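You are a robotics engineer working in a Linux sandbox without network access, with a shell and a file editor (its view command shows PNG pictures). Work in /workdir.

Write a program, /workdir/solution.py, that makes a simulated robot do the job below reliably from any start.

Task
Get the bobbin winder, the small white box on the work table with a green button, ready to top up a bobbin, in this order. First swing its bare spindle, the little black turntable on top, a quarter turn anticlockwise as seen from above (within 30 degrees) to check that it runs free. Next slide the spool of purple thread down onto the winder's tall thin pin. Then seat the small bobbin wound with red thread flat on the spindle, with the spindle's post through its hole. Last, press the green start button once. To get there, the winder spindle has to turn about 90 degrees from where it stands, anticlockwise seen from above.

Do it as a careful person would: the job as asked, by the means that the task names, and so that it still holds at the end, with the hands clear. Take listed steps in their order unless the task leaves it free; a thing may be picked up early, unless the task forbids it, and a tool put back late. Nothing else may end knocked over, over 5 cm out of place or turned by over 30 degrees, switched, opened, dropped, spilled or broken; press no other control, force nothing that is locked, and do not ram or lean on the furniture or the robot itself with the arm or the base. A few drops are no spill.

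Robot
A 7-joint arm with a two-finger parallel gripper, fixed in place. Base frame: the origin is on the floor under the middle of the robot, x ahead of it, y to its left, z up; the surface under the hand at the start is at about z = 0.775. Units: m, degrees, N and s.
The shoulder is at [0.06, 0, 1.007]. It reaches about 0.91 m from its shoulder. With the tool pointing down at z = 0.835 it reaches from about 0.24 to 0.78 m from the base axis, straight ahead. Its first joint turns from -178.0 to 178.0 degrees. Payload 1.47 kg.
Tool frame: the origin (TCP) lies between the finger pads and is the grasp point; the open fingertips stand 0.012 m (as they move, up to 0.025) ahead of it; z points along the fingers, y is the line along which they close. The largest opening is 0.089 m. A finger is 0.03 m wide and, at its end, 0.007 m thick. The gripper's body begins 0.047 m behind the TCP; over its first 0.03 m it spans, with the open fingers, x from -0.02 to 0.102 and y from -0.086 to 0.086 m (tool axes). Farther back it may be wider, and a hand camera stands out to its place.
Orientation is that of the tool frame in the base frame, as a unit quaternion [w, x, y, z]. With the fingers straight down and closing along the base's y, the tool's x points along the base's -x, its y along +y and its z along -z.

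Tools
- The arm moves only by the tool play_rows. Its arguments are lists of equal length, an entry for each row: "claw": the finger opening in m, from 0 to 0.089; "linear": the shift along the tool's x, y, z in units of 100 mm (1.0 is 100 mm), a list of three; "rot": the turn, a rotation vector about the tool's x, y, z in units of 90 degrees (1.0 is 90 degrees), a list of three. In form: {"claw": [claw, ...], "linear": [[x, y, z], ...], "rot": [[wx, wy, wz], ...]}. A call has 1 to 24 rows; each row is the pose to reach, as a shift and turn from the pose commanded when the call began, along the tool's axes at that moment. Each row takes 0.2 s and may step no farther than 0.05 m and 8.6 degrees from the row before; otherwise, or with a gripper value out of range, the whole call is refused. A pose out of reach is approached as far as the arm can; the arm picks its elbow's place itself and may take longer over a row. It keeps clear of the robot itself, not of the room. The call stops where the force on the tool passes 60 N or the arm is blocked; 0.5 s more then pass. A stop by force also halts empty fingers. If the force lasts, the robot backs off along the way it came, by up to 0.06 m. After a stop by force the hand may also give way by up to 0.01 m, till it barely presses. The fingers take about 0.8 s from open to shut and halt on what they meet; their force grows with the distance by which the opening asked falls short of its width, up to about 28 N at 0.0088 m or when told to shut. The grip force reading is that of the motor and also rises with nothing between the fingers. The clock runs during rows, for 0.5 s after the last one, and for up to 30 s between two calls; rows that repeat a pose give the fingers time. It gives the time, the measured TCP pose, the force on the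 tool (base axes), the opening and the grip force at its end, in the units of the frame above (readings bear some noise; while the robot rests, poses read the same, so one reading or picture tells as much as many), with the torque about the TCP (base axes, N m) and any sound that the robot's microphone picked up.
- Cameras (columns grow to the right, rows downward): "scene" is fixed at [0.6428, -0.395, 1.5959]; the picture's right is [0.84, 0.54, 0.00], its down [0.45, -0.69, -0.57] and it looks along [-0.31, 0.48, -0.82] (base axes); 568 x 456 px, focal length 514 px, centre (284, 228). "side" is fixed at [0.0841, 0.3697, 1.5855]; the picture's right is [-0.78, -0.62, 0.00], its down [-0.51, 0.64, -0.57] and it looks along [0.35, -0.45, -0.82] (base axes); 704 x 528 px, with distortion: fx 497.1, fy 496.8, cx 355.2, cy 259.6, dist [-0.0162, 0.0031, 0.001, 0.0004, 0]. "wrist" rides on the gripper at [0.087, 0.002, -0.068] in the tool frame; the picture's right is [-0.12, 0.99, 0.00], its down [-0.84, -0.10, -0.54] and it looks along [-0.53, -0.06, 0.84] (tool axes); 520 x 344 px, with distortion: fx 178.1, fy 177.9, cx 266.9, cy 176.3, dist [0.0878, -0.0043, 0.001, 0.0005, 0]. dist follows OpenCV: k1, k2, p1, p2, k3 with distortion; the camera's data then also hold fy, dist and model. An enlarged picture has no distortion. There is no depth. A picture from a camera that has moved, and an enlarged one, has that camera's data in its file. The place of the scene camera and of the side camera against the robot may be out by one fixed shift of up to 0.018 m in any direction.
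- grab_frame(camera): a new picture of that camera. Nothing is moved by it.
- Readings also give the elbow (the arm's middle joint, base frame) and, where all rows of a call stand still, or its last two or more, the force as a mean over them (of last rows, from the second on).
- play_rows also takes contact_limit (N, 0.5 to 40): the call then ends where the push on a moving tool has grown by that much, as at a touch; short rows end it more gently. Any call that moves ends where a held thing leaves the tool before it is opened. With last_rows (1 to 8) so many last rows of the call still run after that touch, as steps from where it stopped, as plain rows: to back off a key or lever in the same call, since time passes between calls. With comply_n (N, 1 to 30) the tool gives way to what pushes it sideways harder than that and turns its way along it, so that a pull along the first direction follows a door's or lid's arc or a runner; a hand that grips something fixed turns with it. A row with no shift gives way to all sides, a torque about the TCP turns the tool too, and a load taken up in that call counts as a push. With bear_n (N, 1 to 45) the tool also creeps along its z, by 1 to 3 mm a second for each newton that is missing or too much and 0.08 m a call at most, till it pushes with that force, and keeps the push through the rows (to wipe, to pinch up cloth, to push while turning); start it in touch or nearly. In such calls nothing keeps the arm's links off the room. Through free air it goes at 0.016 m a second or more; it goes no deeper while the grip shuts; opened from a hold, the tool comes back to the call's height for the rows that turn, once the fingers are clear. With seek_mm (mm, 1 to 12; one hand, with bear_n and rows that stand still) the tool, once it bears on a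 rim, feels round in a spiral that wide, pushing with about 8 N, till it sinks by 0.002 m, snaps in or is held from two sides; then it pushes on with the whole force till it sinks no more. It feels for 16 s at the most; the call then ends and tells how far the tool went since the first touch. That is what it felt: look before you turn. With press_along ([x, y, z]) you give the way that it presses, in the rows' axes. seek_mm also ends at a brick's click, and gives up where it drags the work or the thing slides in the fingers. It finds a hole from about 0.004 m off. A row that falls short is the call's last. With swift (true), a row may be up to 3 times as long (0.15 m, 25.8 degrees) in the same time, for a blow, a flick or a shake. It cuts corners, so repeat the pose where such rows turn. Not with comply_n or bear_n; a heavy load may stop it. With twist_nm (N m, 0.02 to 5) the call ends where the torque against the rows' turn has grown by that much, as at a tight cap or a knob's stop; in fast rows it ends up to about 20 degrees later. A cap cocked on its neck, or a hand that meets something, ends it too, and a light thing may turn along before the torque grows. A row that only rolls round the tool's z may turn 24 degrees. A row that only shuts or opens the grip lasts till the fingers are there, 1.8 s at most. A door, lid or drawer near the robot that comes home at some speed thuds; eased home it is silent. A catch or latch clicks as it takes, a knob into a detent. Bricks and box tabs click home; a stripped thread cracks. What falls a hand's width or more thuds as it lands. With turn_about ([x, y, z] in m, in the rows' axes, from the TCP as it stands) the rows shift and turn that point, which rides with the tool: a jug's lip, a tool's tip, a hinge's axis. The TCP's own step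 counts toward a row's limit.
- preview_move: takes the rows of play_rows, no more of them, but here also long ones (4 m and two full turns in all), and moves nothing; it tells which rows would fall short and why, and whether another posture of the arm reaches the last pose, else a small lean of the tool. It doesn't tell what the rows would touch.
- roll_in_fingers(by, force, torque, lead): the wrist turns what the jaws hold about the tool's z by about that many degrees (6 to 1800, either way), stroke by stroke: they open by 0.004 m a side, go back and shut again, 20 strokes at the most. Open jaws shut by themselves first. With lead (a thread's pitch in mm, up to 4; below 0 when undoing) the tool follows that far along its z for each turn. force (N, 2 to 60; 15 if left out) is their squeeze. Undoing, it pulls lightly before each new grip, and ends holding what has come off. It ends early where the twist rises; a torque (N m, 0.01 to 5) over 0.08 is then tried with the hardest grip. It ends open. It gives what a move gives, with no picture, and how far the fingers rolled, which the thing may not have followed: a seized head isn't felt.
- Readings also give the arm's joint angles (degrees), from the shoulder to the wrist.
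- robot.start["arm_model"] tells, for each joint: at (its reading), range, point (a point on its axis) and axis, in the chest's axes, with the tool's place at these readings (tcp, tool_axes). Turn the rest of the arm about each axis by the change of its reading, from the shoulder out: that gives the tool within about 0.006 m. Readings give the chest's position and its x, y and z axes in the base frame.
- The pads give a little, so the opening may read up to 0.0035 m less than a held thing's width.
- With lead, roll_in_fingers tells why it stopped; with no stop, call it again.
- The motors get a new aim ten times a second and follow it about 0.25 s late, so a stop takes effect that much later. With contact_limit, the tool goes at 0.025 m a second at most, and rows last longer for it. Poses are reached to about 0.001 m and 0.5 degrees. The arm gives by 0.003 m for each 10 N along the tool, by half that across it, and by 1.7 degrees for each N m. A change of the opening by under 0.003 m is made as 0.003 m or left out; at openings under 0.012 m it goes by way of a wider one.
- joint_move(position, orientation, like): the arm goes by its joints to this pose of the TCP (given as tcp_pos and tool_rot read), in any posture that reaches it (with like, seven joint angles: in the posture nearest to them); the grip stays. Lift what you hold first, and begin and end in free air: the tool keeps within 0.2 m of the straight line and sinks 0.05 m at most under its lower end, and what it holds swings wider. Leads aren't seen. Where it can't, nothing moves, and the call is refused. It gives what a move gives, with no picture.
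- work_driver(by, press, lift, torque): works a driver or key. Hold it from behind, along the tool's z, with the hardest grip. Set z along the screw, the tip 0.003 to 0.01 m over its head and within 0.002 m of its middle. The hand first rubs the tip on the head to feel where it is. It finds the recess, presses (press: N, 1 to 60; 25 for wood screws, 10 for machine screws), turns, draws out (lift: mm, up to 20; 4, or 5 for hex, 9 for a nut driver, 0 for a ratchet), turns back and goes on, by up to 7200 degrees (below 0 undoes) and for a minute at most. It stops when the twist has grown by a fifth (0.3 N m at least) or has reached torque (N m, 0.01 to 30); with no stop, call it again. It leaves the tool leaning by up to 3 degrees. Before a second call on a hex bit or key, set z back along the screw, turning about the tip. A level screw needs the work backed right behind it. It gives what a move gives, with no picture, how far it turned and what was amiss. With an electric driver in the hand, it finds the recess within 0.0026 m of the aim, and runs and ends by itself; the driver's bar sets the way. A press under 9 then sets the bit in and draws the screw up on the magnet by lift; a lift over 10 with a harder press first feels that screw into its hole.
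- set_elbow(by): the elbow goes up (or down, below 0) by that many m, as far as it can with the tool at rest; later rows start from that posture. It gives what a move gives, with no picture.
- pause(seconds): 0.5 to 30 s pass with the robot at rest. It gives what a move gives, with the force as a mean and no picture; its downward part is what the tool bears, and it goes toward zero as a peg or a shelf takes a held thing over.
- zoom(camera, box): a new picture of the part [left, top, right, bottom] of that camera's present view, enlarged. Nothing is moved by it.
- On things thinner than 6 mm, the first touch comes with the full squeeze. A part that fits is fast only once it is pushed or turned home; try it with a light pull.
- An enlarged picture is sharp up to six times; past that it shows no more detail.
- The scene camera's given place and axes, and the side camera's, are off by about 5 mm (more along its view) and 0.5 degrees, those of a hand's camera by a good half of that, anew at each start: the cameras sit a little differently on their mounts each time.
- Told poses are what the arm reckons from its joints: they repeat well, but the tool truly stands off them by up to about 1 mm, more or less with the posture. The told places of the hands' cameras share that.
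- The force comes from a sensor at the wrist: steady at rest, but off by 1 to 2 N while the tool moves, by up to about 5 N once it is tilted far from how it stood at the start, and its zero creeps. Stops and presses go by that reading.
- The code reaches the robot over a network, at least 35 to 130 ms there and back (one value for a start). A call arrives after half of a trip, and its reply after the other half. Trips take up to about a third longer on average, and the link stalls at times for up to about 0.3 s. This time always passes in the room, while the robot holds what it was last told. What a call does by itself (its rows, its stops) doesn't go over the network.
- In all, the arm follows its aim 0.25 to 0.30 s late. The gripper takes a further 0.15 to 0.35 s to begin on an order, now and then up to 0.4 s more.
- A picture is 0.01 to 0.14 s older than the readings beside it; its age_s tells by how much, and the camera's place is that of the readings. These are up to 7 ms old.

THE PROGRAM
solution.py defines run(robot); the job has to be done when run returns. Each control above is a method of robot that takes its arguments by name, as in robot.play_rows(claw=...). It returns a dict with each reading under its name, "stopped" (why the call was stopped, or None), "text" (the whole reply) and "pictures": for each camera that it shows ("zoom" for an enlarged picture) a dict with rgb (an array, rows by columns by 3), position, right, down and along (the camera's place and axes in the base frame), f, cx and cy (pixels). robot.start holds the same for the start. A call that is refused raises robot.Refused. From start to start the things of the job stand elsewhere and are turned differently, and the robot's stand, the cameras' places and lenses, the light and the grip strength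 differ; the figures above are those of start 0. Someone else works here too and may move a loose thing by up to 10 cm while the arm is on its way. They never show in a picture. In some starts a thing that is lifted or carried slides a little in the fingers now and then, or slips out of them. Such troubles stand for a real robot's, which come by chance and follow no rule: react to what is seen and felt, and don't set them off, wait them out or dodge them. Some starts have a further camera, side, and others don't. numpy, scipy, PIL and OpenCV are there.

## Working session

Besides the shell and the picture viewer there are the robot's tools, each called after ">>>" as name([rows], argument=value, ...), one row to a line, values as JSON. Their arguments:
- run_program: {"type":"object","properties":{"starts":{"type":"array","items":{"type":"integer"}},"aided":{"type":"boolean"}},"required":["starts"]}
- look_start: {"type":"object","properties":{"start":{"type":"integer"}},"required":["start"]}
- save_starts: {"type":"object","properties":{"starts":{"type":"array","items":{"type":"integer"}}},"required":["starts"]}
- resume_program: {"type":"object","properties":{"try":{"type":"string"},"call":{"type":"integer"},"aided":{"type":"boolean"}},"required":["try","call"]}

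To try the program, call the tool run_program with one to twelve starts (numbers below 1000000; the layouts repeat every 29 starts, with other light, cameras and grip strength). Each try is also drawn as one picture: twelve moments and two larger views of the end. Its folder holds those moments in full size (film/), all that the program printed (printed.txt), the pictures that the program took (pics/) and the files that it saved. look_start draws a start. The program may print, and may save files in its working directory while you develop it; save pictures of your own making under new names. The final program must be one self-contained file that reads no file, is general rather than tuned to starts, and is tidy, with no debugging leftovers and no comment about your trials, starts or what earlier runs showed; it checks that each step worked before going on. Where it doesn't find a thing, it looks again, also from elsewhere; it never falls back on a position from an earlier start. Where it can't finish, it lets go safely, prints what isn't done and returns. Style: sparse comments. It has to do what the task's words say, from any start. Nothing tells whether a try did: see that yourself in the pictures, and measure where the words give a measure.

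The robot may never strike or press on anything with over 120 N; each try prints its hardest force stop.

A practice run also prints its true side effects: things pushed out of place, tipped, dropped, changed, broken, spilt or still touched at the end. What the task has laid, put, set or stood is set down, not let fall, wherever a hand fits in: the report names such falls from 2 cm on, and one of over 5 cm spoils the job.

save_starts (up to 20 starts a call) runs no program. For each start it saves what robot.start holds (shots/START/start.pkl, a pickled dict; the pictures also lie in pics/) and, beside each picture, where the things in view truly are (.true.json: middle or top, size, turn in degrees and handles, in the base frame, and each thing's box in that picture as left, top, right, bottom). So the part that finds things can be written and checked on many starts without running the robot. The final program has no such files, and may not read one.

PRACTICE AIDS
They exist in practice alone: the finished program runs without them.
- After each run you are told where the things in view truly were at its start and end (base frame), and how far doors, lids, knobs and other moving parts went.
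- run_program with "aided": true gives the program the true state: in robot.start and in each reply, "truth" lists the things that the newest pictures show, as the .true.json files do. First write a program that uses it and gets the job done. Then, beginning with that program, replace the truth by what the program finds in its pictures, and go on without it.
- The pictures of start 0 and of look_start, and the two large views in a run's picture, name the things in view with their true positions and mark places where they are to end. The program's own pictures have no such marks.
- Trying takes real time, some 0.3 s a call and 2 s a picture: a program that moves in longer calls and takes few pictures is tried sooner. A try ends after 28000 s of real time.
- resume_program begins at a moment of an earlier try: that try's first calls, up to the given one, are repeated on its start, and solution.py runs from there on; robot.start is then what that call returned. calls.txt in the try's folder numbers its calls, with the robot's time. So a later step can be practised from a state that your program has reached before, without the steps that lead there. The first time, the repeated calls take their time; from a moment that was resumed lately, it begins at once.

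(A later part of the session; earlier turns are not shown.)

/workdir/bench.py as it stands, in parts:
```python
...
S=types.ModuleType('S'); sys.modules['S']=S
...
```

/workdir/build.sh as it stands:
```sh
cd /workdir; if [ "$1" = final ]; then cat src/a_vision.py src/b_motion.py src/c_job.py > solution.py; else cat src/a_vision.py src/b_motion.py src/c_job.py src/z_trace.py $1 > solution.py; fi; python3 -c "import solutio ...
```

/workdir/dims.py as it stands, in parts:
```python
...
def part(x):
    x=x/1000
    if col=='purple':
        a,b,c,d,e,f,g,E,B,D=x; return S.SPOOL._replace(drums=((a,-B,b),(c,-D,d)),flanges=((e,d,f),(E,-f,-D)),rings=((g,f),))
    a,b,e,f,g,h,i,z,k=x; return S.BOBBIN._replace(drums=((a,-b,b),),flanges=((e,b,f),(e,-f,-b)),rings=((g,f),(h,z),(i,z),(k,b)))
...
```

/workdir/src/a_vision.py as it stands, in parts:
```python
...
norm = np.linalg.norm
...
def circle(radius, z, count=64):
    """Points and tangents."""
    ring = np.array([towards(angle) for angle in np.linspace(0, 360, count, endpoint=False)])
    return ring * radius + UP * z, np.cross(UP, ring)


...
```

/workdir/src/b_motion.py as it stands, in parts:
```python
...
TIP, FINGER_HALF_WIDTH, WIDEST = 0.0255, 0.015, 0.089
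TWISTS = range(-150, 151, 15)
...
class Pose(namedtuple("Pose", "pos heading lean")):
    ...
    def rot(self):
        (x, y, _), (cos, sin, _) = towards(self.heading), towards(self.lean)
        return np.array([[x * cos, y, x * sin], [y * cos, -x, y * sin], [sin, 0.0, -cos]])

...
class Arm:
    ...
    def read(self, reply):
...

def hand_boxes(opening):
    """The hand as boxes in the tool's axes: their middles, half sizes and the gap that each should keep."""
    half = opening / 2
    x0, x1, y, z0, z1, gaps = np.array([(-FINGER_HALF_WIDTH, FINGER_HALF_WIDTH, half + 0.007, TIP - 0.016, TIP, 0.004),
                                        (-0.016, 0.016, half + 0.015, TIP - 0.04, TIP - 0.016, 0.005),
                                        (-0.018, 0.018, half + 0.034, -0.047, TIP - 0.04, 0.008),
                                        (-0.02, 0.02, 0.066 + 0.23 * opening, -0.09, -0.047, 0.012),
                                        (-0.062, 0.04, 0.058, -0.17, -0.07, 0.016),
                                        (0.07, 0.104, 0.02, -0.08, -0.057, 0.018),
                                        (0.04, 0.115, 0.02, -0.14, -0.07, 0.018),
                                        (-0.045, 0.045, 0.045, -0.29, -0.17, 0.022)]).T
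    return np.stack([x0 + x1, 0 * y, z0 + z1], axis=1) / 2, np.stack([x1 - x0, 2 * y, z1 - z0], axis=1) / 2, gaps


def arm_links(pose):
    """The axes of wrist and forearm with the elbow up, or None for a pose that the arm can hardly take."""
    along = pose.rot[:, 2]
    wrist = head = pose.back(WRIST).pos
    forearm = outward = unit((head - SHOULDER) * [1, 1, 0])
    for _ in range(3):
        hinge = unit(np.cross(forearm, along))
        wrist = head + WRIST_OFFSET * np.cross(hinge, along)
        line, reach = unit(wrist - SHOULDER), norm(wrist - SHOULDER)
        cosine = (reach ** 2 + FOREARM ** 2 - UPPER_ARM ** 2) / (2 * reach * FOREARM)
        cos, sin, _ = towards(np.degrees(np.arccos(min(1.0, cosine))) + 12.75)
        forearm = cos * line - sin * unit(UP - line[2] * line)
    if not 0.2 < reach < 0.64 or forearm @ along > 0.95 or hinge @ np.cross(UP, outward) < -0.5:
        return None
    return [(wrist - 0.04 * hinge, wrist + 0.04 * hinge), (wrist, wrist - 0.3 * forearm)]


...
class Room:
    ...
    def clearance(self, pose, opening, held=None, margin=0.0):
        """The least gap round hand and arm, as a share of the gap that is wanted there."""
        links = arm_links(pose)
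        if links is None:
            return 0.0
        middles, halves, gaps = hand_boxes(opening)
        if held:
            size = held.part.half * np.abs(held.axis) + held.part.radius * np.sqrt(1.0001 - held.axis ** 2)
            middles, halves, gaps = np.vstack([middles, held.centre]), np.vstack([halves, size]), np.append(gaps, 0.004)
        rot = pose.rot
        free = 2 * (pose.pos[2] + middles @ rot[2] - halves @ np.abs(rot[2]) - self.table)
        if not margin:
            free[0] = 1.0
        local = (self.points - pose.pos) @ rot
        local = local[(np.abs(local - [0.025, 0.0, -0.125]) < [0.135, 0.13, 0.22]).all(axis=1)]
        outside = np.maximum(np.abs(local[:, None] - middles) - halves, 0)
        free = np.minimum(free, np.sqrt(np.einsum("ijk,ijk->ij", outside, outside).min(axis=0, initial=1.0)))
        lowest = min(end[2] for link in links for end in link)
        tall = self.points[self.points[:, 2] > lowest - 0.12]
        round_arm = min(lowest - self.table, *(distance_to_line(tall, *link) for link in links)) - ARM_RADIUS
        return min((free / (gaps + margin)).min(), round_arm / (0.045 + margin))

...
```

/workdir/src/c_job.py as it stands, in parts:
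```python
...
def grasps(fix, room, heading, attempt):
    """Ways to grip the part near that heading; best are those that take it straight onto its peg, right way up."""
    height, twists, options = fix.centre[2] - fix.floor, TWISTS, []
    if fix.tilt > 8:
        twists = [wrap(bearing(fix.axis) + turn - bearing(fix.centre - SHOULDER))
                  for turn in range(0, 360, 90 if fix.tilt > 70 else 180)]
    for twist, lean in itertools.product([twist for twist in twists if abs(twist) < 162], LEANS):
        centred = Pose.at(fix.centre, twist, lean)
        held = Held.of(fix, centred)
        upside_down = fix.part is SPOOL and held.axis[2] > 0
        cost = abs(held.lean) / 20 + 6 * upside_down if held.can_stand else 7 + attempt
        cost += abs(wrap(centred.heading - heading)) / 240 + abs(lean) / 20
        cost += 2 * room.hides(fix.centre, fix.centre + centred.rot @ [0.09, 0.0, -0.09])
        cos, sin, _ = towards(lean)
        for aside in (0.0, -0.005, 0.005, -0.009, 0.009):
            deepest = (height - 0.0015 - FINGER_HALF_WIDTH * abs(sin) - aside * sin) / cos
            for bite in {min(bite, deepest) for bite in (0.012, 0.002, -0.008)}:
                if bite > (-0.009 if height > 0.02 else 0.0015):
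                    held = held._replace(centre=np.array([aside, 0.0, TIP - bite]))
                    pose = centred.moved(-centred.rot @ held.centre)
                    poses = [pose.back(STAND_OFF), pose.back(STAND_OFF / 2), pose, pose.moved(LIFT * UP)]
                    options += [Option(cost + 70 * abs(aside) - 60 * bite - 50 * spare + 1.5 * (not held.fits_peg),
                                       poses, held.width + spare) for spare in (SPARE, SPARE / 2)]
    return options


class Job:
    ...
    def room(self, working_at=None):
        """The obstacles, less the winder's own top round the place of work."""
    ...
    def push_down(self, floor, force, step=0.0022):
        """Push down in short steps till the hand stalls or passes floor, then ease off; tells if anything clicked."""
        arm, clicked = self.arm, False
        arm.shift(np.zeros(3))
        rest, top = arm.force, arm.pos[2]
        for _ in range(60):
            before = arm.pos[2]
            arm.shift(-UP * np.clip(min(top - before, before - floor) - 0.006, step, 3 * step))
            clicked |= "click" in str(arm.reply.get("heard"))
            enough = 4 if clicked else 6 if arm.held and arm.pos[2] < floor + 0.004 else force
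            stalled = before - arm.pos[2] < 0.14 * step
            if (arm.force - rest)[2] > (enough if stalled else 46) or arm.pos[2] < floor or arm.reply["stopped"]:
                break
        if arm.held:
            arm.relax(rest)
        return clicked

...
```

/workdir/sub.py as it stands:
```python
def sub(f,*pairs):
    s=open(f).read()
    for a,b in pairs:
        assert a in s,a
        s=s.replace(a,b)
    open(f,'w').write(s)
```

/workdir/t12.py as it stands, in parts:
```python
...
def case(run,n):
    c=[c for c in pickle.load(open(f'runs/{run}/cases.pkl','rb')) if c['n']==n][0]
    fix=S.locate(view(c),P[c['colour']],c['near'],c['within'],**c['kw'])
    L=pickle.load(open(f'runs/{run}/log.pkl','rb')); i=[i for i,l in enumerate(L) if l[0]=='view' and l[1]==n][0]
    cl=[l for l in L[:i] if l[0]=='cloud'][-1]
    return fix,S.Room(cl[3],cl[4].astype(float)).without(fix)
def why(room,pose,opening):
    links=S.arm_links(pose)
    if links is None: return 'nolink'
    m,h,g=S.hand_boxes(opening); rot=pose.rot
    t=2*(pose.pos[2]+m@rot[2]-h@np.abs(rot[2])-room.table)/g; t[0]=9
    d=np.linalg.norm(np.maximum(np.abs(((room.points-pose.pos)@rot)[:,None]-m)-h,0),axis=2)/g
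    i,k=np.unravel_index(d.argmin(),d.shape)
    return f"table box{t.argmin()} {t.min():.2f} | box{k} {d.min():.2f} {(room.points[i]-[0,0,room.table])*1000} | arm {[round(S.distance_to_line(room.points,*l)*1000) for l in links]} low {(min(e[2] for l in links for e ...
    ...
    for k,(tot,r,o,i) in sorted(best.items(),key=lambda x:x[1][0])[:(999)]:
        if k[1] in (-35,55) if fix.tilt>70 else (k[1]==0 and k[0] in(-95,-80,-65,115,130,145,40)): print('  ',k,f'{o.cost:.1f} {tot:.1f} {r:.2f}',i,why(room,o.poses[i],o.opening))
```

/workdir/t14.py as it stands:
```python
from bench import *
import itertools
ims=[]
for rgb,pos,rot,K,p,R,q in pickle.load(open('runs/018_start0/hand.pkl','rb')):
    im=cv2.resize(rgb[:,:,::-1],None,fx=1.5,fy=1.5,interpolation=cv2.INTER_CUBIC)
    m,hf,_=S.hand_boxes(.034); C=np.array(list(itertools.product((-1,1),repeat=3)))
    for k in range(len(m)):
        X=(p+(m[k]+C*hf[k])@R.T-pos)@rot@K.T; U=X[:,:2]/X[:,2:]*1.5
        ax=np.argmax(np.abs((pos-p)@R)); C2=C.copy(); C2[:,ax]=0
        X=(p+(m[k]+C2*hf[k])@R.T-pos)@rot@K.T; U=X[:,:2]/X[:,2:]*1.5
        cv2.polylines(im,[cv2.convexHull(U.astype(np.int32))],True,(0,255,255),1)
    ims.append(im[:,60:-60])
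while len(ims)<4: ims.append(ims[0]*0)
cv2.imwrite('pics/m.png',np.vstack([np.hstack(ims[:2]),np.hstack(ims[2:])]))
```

View /workdir/pics/m.png

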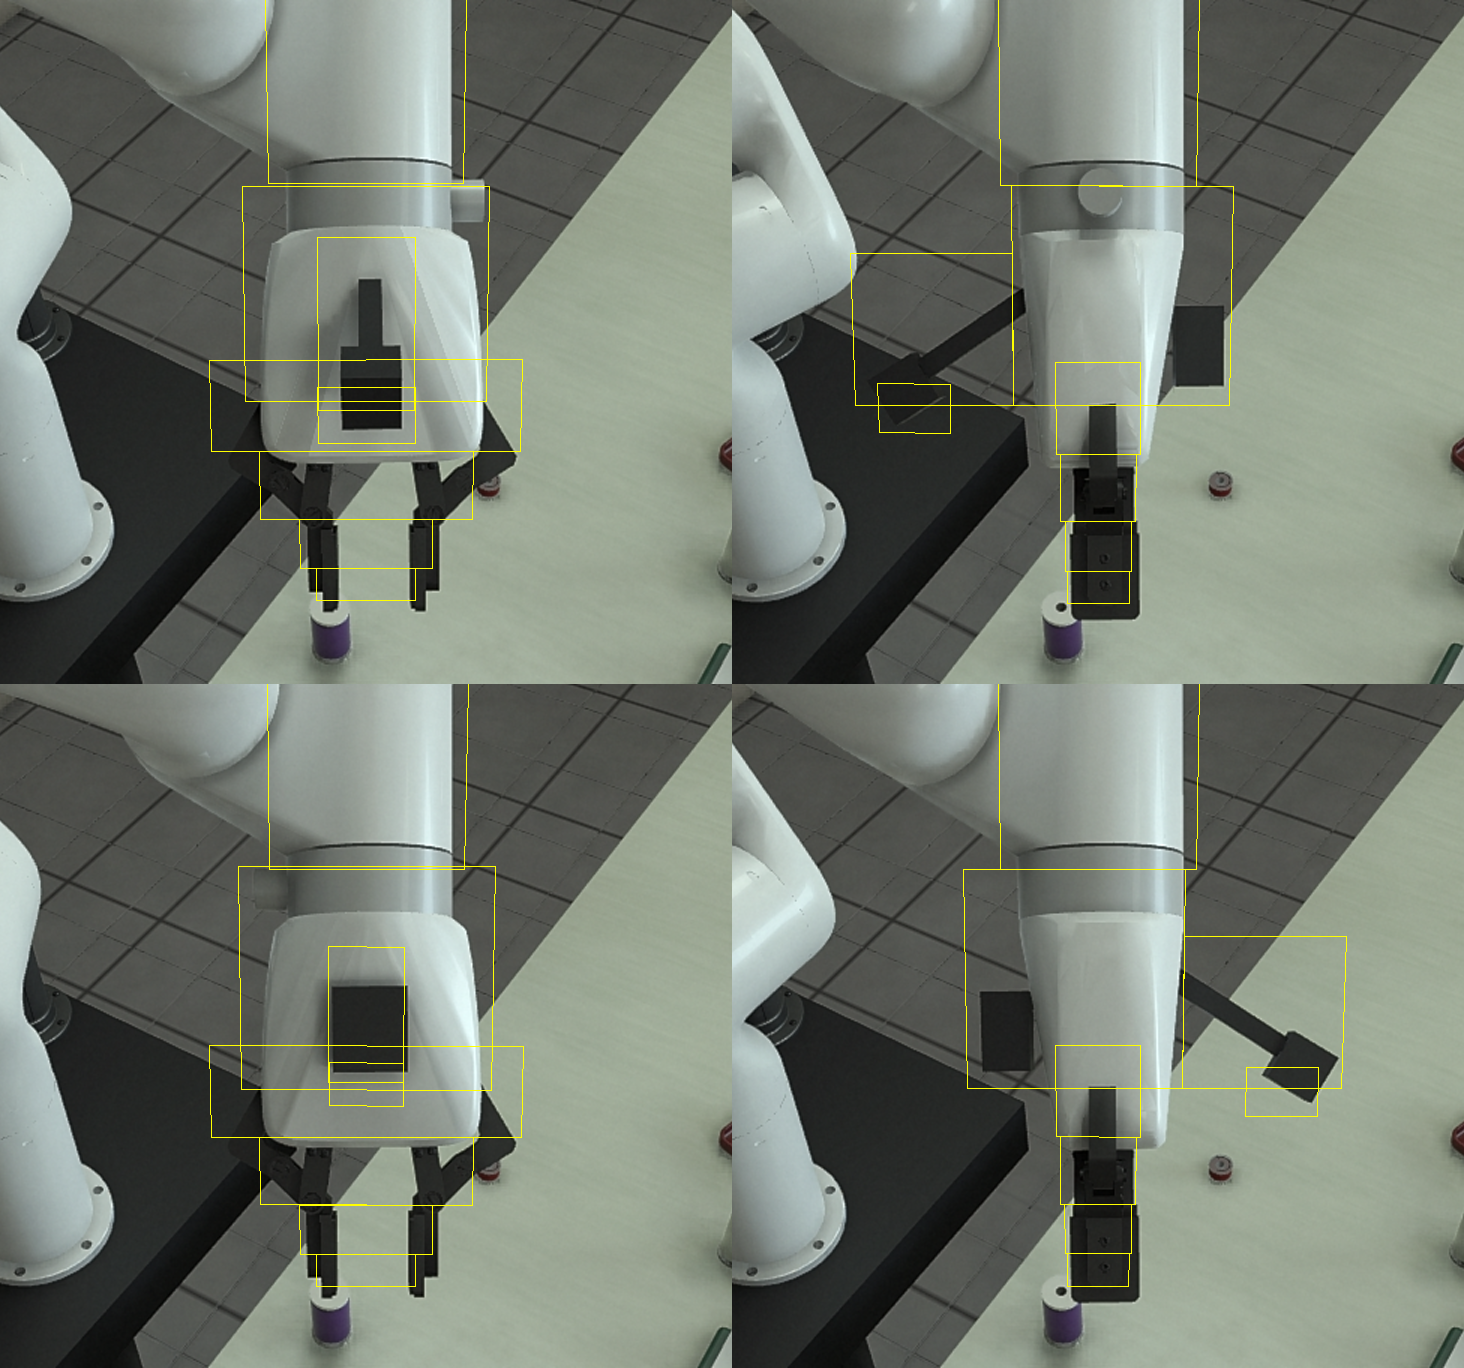

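```bash
cd /workdir && python3 - <<'E'
from sub import sub
s=open('src/b_motion.py').read()
a=s.index('def hand_boxes('); b=s.index('def arm_links(')
s=s[:a]+'''def hand_boxes(opening, held):
    """The hand as rounded boxes in the tool's axes: middles, half sizes of their cores, radii and wanted gaps."""
    half = opening / 2
    boxes = [(-FINGER_HALF_WIDTH, FINGER_HALF_WIDTH, half + 0.007, TIP - 0.016, TIP, 0.0, 0.004),
             (-0.016, 0.016, half + 0.015, TIP - 0.04, TIP - 0.009, 0.0, 0.005),
             (-0.016, 0.016, half + 0.034, -0.047, TIP - 0.04, 0.005, 0.008),
             (-0.009, 0.009, 0.062 + 0.27 * opening, -0.085, -0.036, 0.005, 0.012),
             (-0.031, 0.035, 0.053, -0.12, -0.045, 0.012, 0.016),
             (-0.039, 0.039, 0.053, -0.19, -0.08, 0.02, 0.016),
             (-0.058, -0.02, 0.018, -0.12, -0.079, 0.0, 0.016),
             (0.07, 0.104, 0.018, -0.08, -0.057, 0.0, 0.018),
             (0.035, 0.115, 0.018, -0.13, -0.07, 0.0, 0.018),
             (-0.042, 0.042, 0.042, -0.31, -0.12, 0.042, 0.022)]
    if held:
        x, y, z = held.part.half * np.abs(held.axis) + held.part.radius * np.sqrt(1.0001 - held.axis ** 2)
        boxes.append((held.centre[0] - x, held.centre[0] + x, y, held.centre[2] - z, held.centre[2] + z, 0.0, 0.004))
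    x0, x1, y, z0, z1, radii, gaps = np.array(boxes).T
    cores = np.stack([x1 - x0, 2 * y, z1 - z0], axis=1) / 2 - radii[:, None]
    return np.stack([x0 + x1, 0 * y, z0 + z1], axis=1) / 2, cores, radii, gaps


'''+s[b:]
open('src/b_motion.py','w').write(s)
sub('src/b_motion.py',
('''        middles, halves, gaps = hand_boxes(opening)
        if held:
            size = held.part.half * np.abs(held.axis) + held.part.radius * np.sqrt(1.0001 - held.axis ** 2)
            middles, halves, gaps = np.vstack([middles, held.centre]), np.vstack([halves, size]), np.append(gaps, 0.004)
''','''        middles, cores, radii, gaps = hand_boxes(opening, held)
'''),
('- halves @ np.abs(rot[2]) - self.table','- cores @ np.abs(rot[2]) - radii - self.table'),
('middles) - halves, 0)','middles) - cores, 0)'),
('.min(axis=0, initial=1.0)))','.min(axis=0, initial=1.0)) - radii)'))
sub('src/c_job.py',
('height, twists, options = fix.centre[2] - fix.floor, TWISTS, []','height, twists, options = fix.centre[2] - fix.floor, range(-150, 151, 6 if attempt else 10), []'),
('''            clicked |= "click" in str(arm.reply.get("heard"))
            enough = 4 if clicked else 6 if arm.held and arm.pos[2] < floor + 0.004 else force
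            stalled = before - arm.pos[2] < 0.14 * step
            if (arm.force - rest)[2] > (enough if stalled else 46) or arm.pos[2] < floor or arm.reply["stopped"]:
''','''            push = (arm.force - rest)[2]
            if "click" in str(arm.reply.get("heard")):
                clicked, force = True, push + 6
            enough = 6 if arm.held and arm.pos[2] < floor + 0.004 else force
            stalled = before - arm.pos[2] < 0.14 * step
            if push > (enough if stalled else 46) or arm.pos[2] < floor or arm.reply["stopped"]:
'''))
sub('t12.py',('m,h,g=S.hand_boxes(opening)','m,h,rr,g=S.hand_boxes(opening,None)'),('np.abs(rot[2])-room.table','np.abs(rot[2])-rr-room.table'),('d=np.linalg.norm(np.maximum(np.abs(((room.points-pose.pos)@rot)[:,None]-m)-h,0),axis=2)/g','d=(np.linalg.norm(np.maximum(np.abs(((room.points-pose.pos)@rot)[:,None]-m)-h,0),axis=2)-rr)/g'),('(k[1]==0 and k[0] in(-95,-80,-65,115,130,145,40))','tot<12'))
sub('t14.py',('m,hf,_=S.hand_boxes(.034);','m,hf,rr,_=S.hand_boxes(.034,None); hf=hf+rr[:,None];'),('U.astype(np.int32)','(U+[5,7]).astype(np.int32)'))
E
bash build.sh; python3 t14.py;  python3 t12.py 017_start11 79 100 120 142| cut -c1-130
```

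```text
1382 solution.py
79 [399.1 492.3 745.5] [-0.0, 0.0, 1.0] 0.7944305272969524
   (-95, 0) 0.1 4.8 0.58 0 table box0 9.00 | box9 1.31 [359.1 542.4 286.5] | arm [69, 95] low 339
   (-85, 0) 0.0 4.9 0.57 0 table box0 9.00 | box9 1.35 [359.1 542.4 286.5] | arm [69, 96] low 339
   (-75, 0) -0.0 5.0 0.56 0 table box0 9.00 | box6 1.38 [411.3 564.9 200.2] | arm [68, 96] low 339
   (-65, 0) -0.1 5.2 0.55 0 table box0 9.00 | box9 1.40 [359.1 542.4 286.5] | arm [68, 96] low 339
   (-55, 0) -0.1 5.5 0.53 0 table box0 9.00 | box9 1.41 [359.1 542.4 286.5] | arm [67, 95] low 339
   (-45, 0) -0.1 5.8 0.50 0 table box0 9.00 | box5 1.39 [411.3 564.9 200.2] | arm [66, 95] low 339
   (45, 0) 0.0 6.1 0.50 2 table box1 5.32 | box1 0.50 [393.2 510.7  11.8] | arm [87, 108] low 277
   (135, 0) 0.2 6.2 0.50 0 table box0 9.00 | box8 1.11 [374.6 569.8 220.4] | arm [66, 95] low 339
   (125, 0) 0.2 8.8 0.39 0 table box0 9.00 | box8 0.39 [374.6 569.8 220.4] | arm [67, 95] low 339
100 [399.2 492.4 744.9] [-0.01, 0.0, 1.0] 0.8059603254979877
120 [399.4 492.3 745.5] [-0.01, 0.01, 1.0] 0.8103123285103795
142 [399.  492.3 745.3] [-0.0, 0.0, 1.0] 0.8330384616037361
   (-95, 0) 0.1 4.8 0.58 0 table box0 9.00 | box9 1.31 [359.1 542.4 286.5] | arm [69, 95] low 339
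   (-85, 0) 0.0 4.9 0.57 0 table box0 9.00 | box9 1.35 [359.1 542.4 286.5] | arm [69, 96] low 339
   (-75, 0) -0.0 5.0 0.56 0 table box0 9.00 | box6 1.38 [411.3 564.9 200.2] | arm [68, 96] low 339
   (-65, 0) -0.1 5.2 0.55 0 table box0 9.00 | box9 1.40 [359.1 542.4 286.5] | arm [68, 96] low 339
   (-55, 0) -0.1 5.5 0.53 0 table box0 9.00 | box9 1.41 [359.1 542.4 286.5] | arm [67, 95] low 339
   (45, 0) 0.0 6.4 0.48 2 table box1 5.21 | box1 0.48 [394.3 509.3  11.5] | arm [87, 108] low 277
   (-45, 0) 0.0 6.9 0.45 2 table box1 5.21 | box1 0.45 [411.1 517.4  11.9] | arm [85, 110] low 277
   (135, 0) 0.4 7.3 0.45 2 table box1 5.21 | box1 0.45 [411.1 517.4  11.9] | arm [85, 110] low 277
   (125, 0) -0.1 8.5 0.39 0 table box0 9.00 | box8 0.39 [374.6 569.8 220.4] | arm [64, 92] low 339
```

View /workdir/pics/m.png

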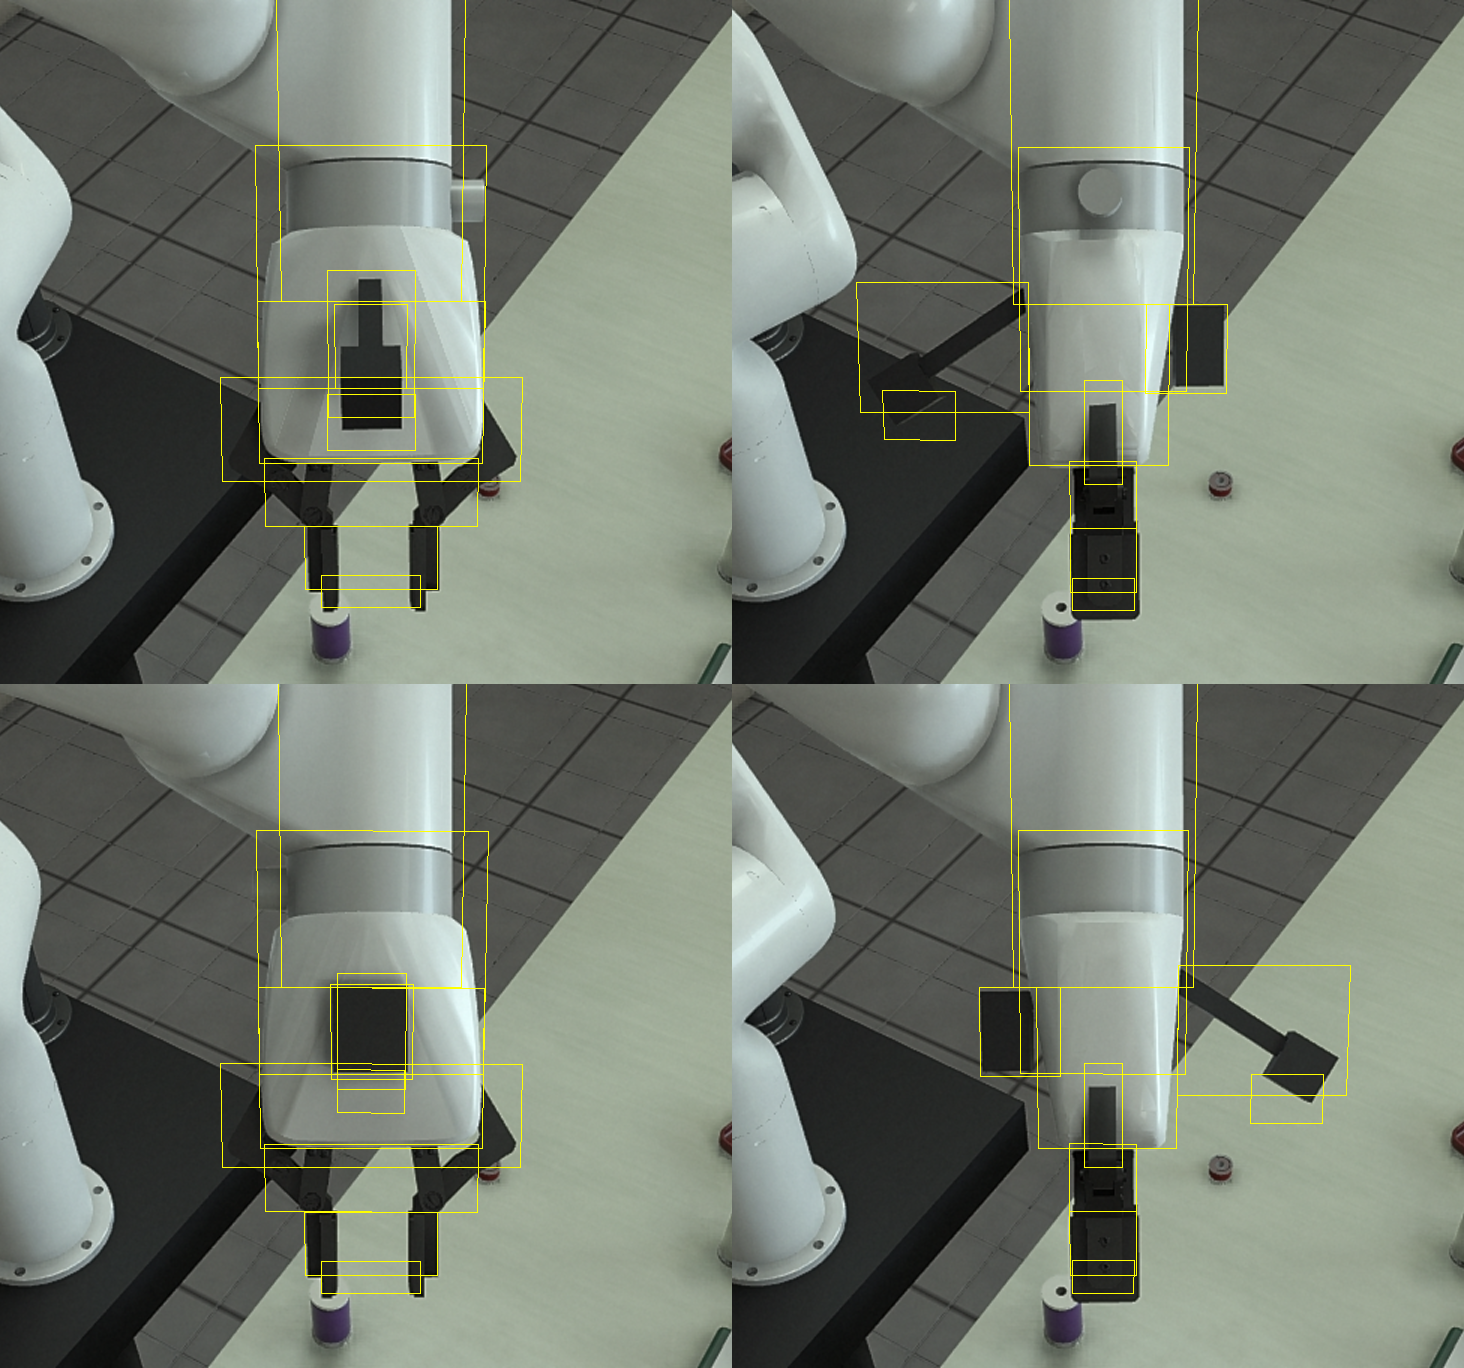

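```bash
cd /workdir && cat > t15.py <<'E'
from t12 import *
ims=[]
for n in map(int,sys.argv[2:]):
    fix,room=case(sys.argv[1],n); im=np.zeros((500,500,3),np.uint8); p=room.points; p=p[np.argsort(p[:,2])]
    for q in p:
        u=(q-fix.centre)[:2]*[6000,-6000]+250
        if np.abs(u).max()<600: cv2.circle(im,tuple(u.astype(int)),3,cv2.applyColorMap(np.uint8([[min(255,(q[2]-room.table)/.06*255)]]),cv2.COLORMAP_JET)[0,0].tolist(),-1)
    cv2.circle(im,(250,250),int(fix.part.radius*6000),(255,255,255),1); ims.append(im)
cv2.imwrite('pics/m.png',np.hstack(ims))
E
python3 t15.py 017_start11 79 100 120
```

```text
(no output)
```

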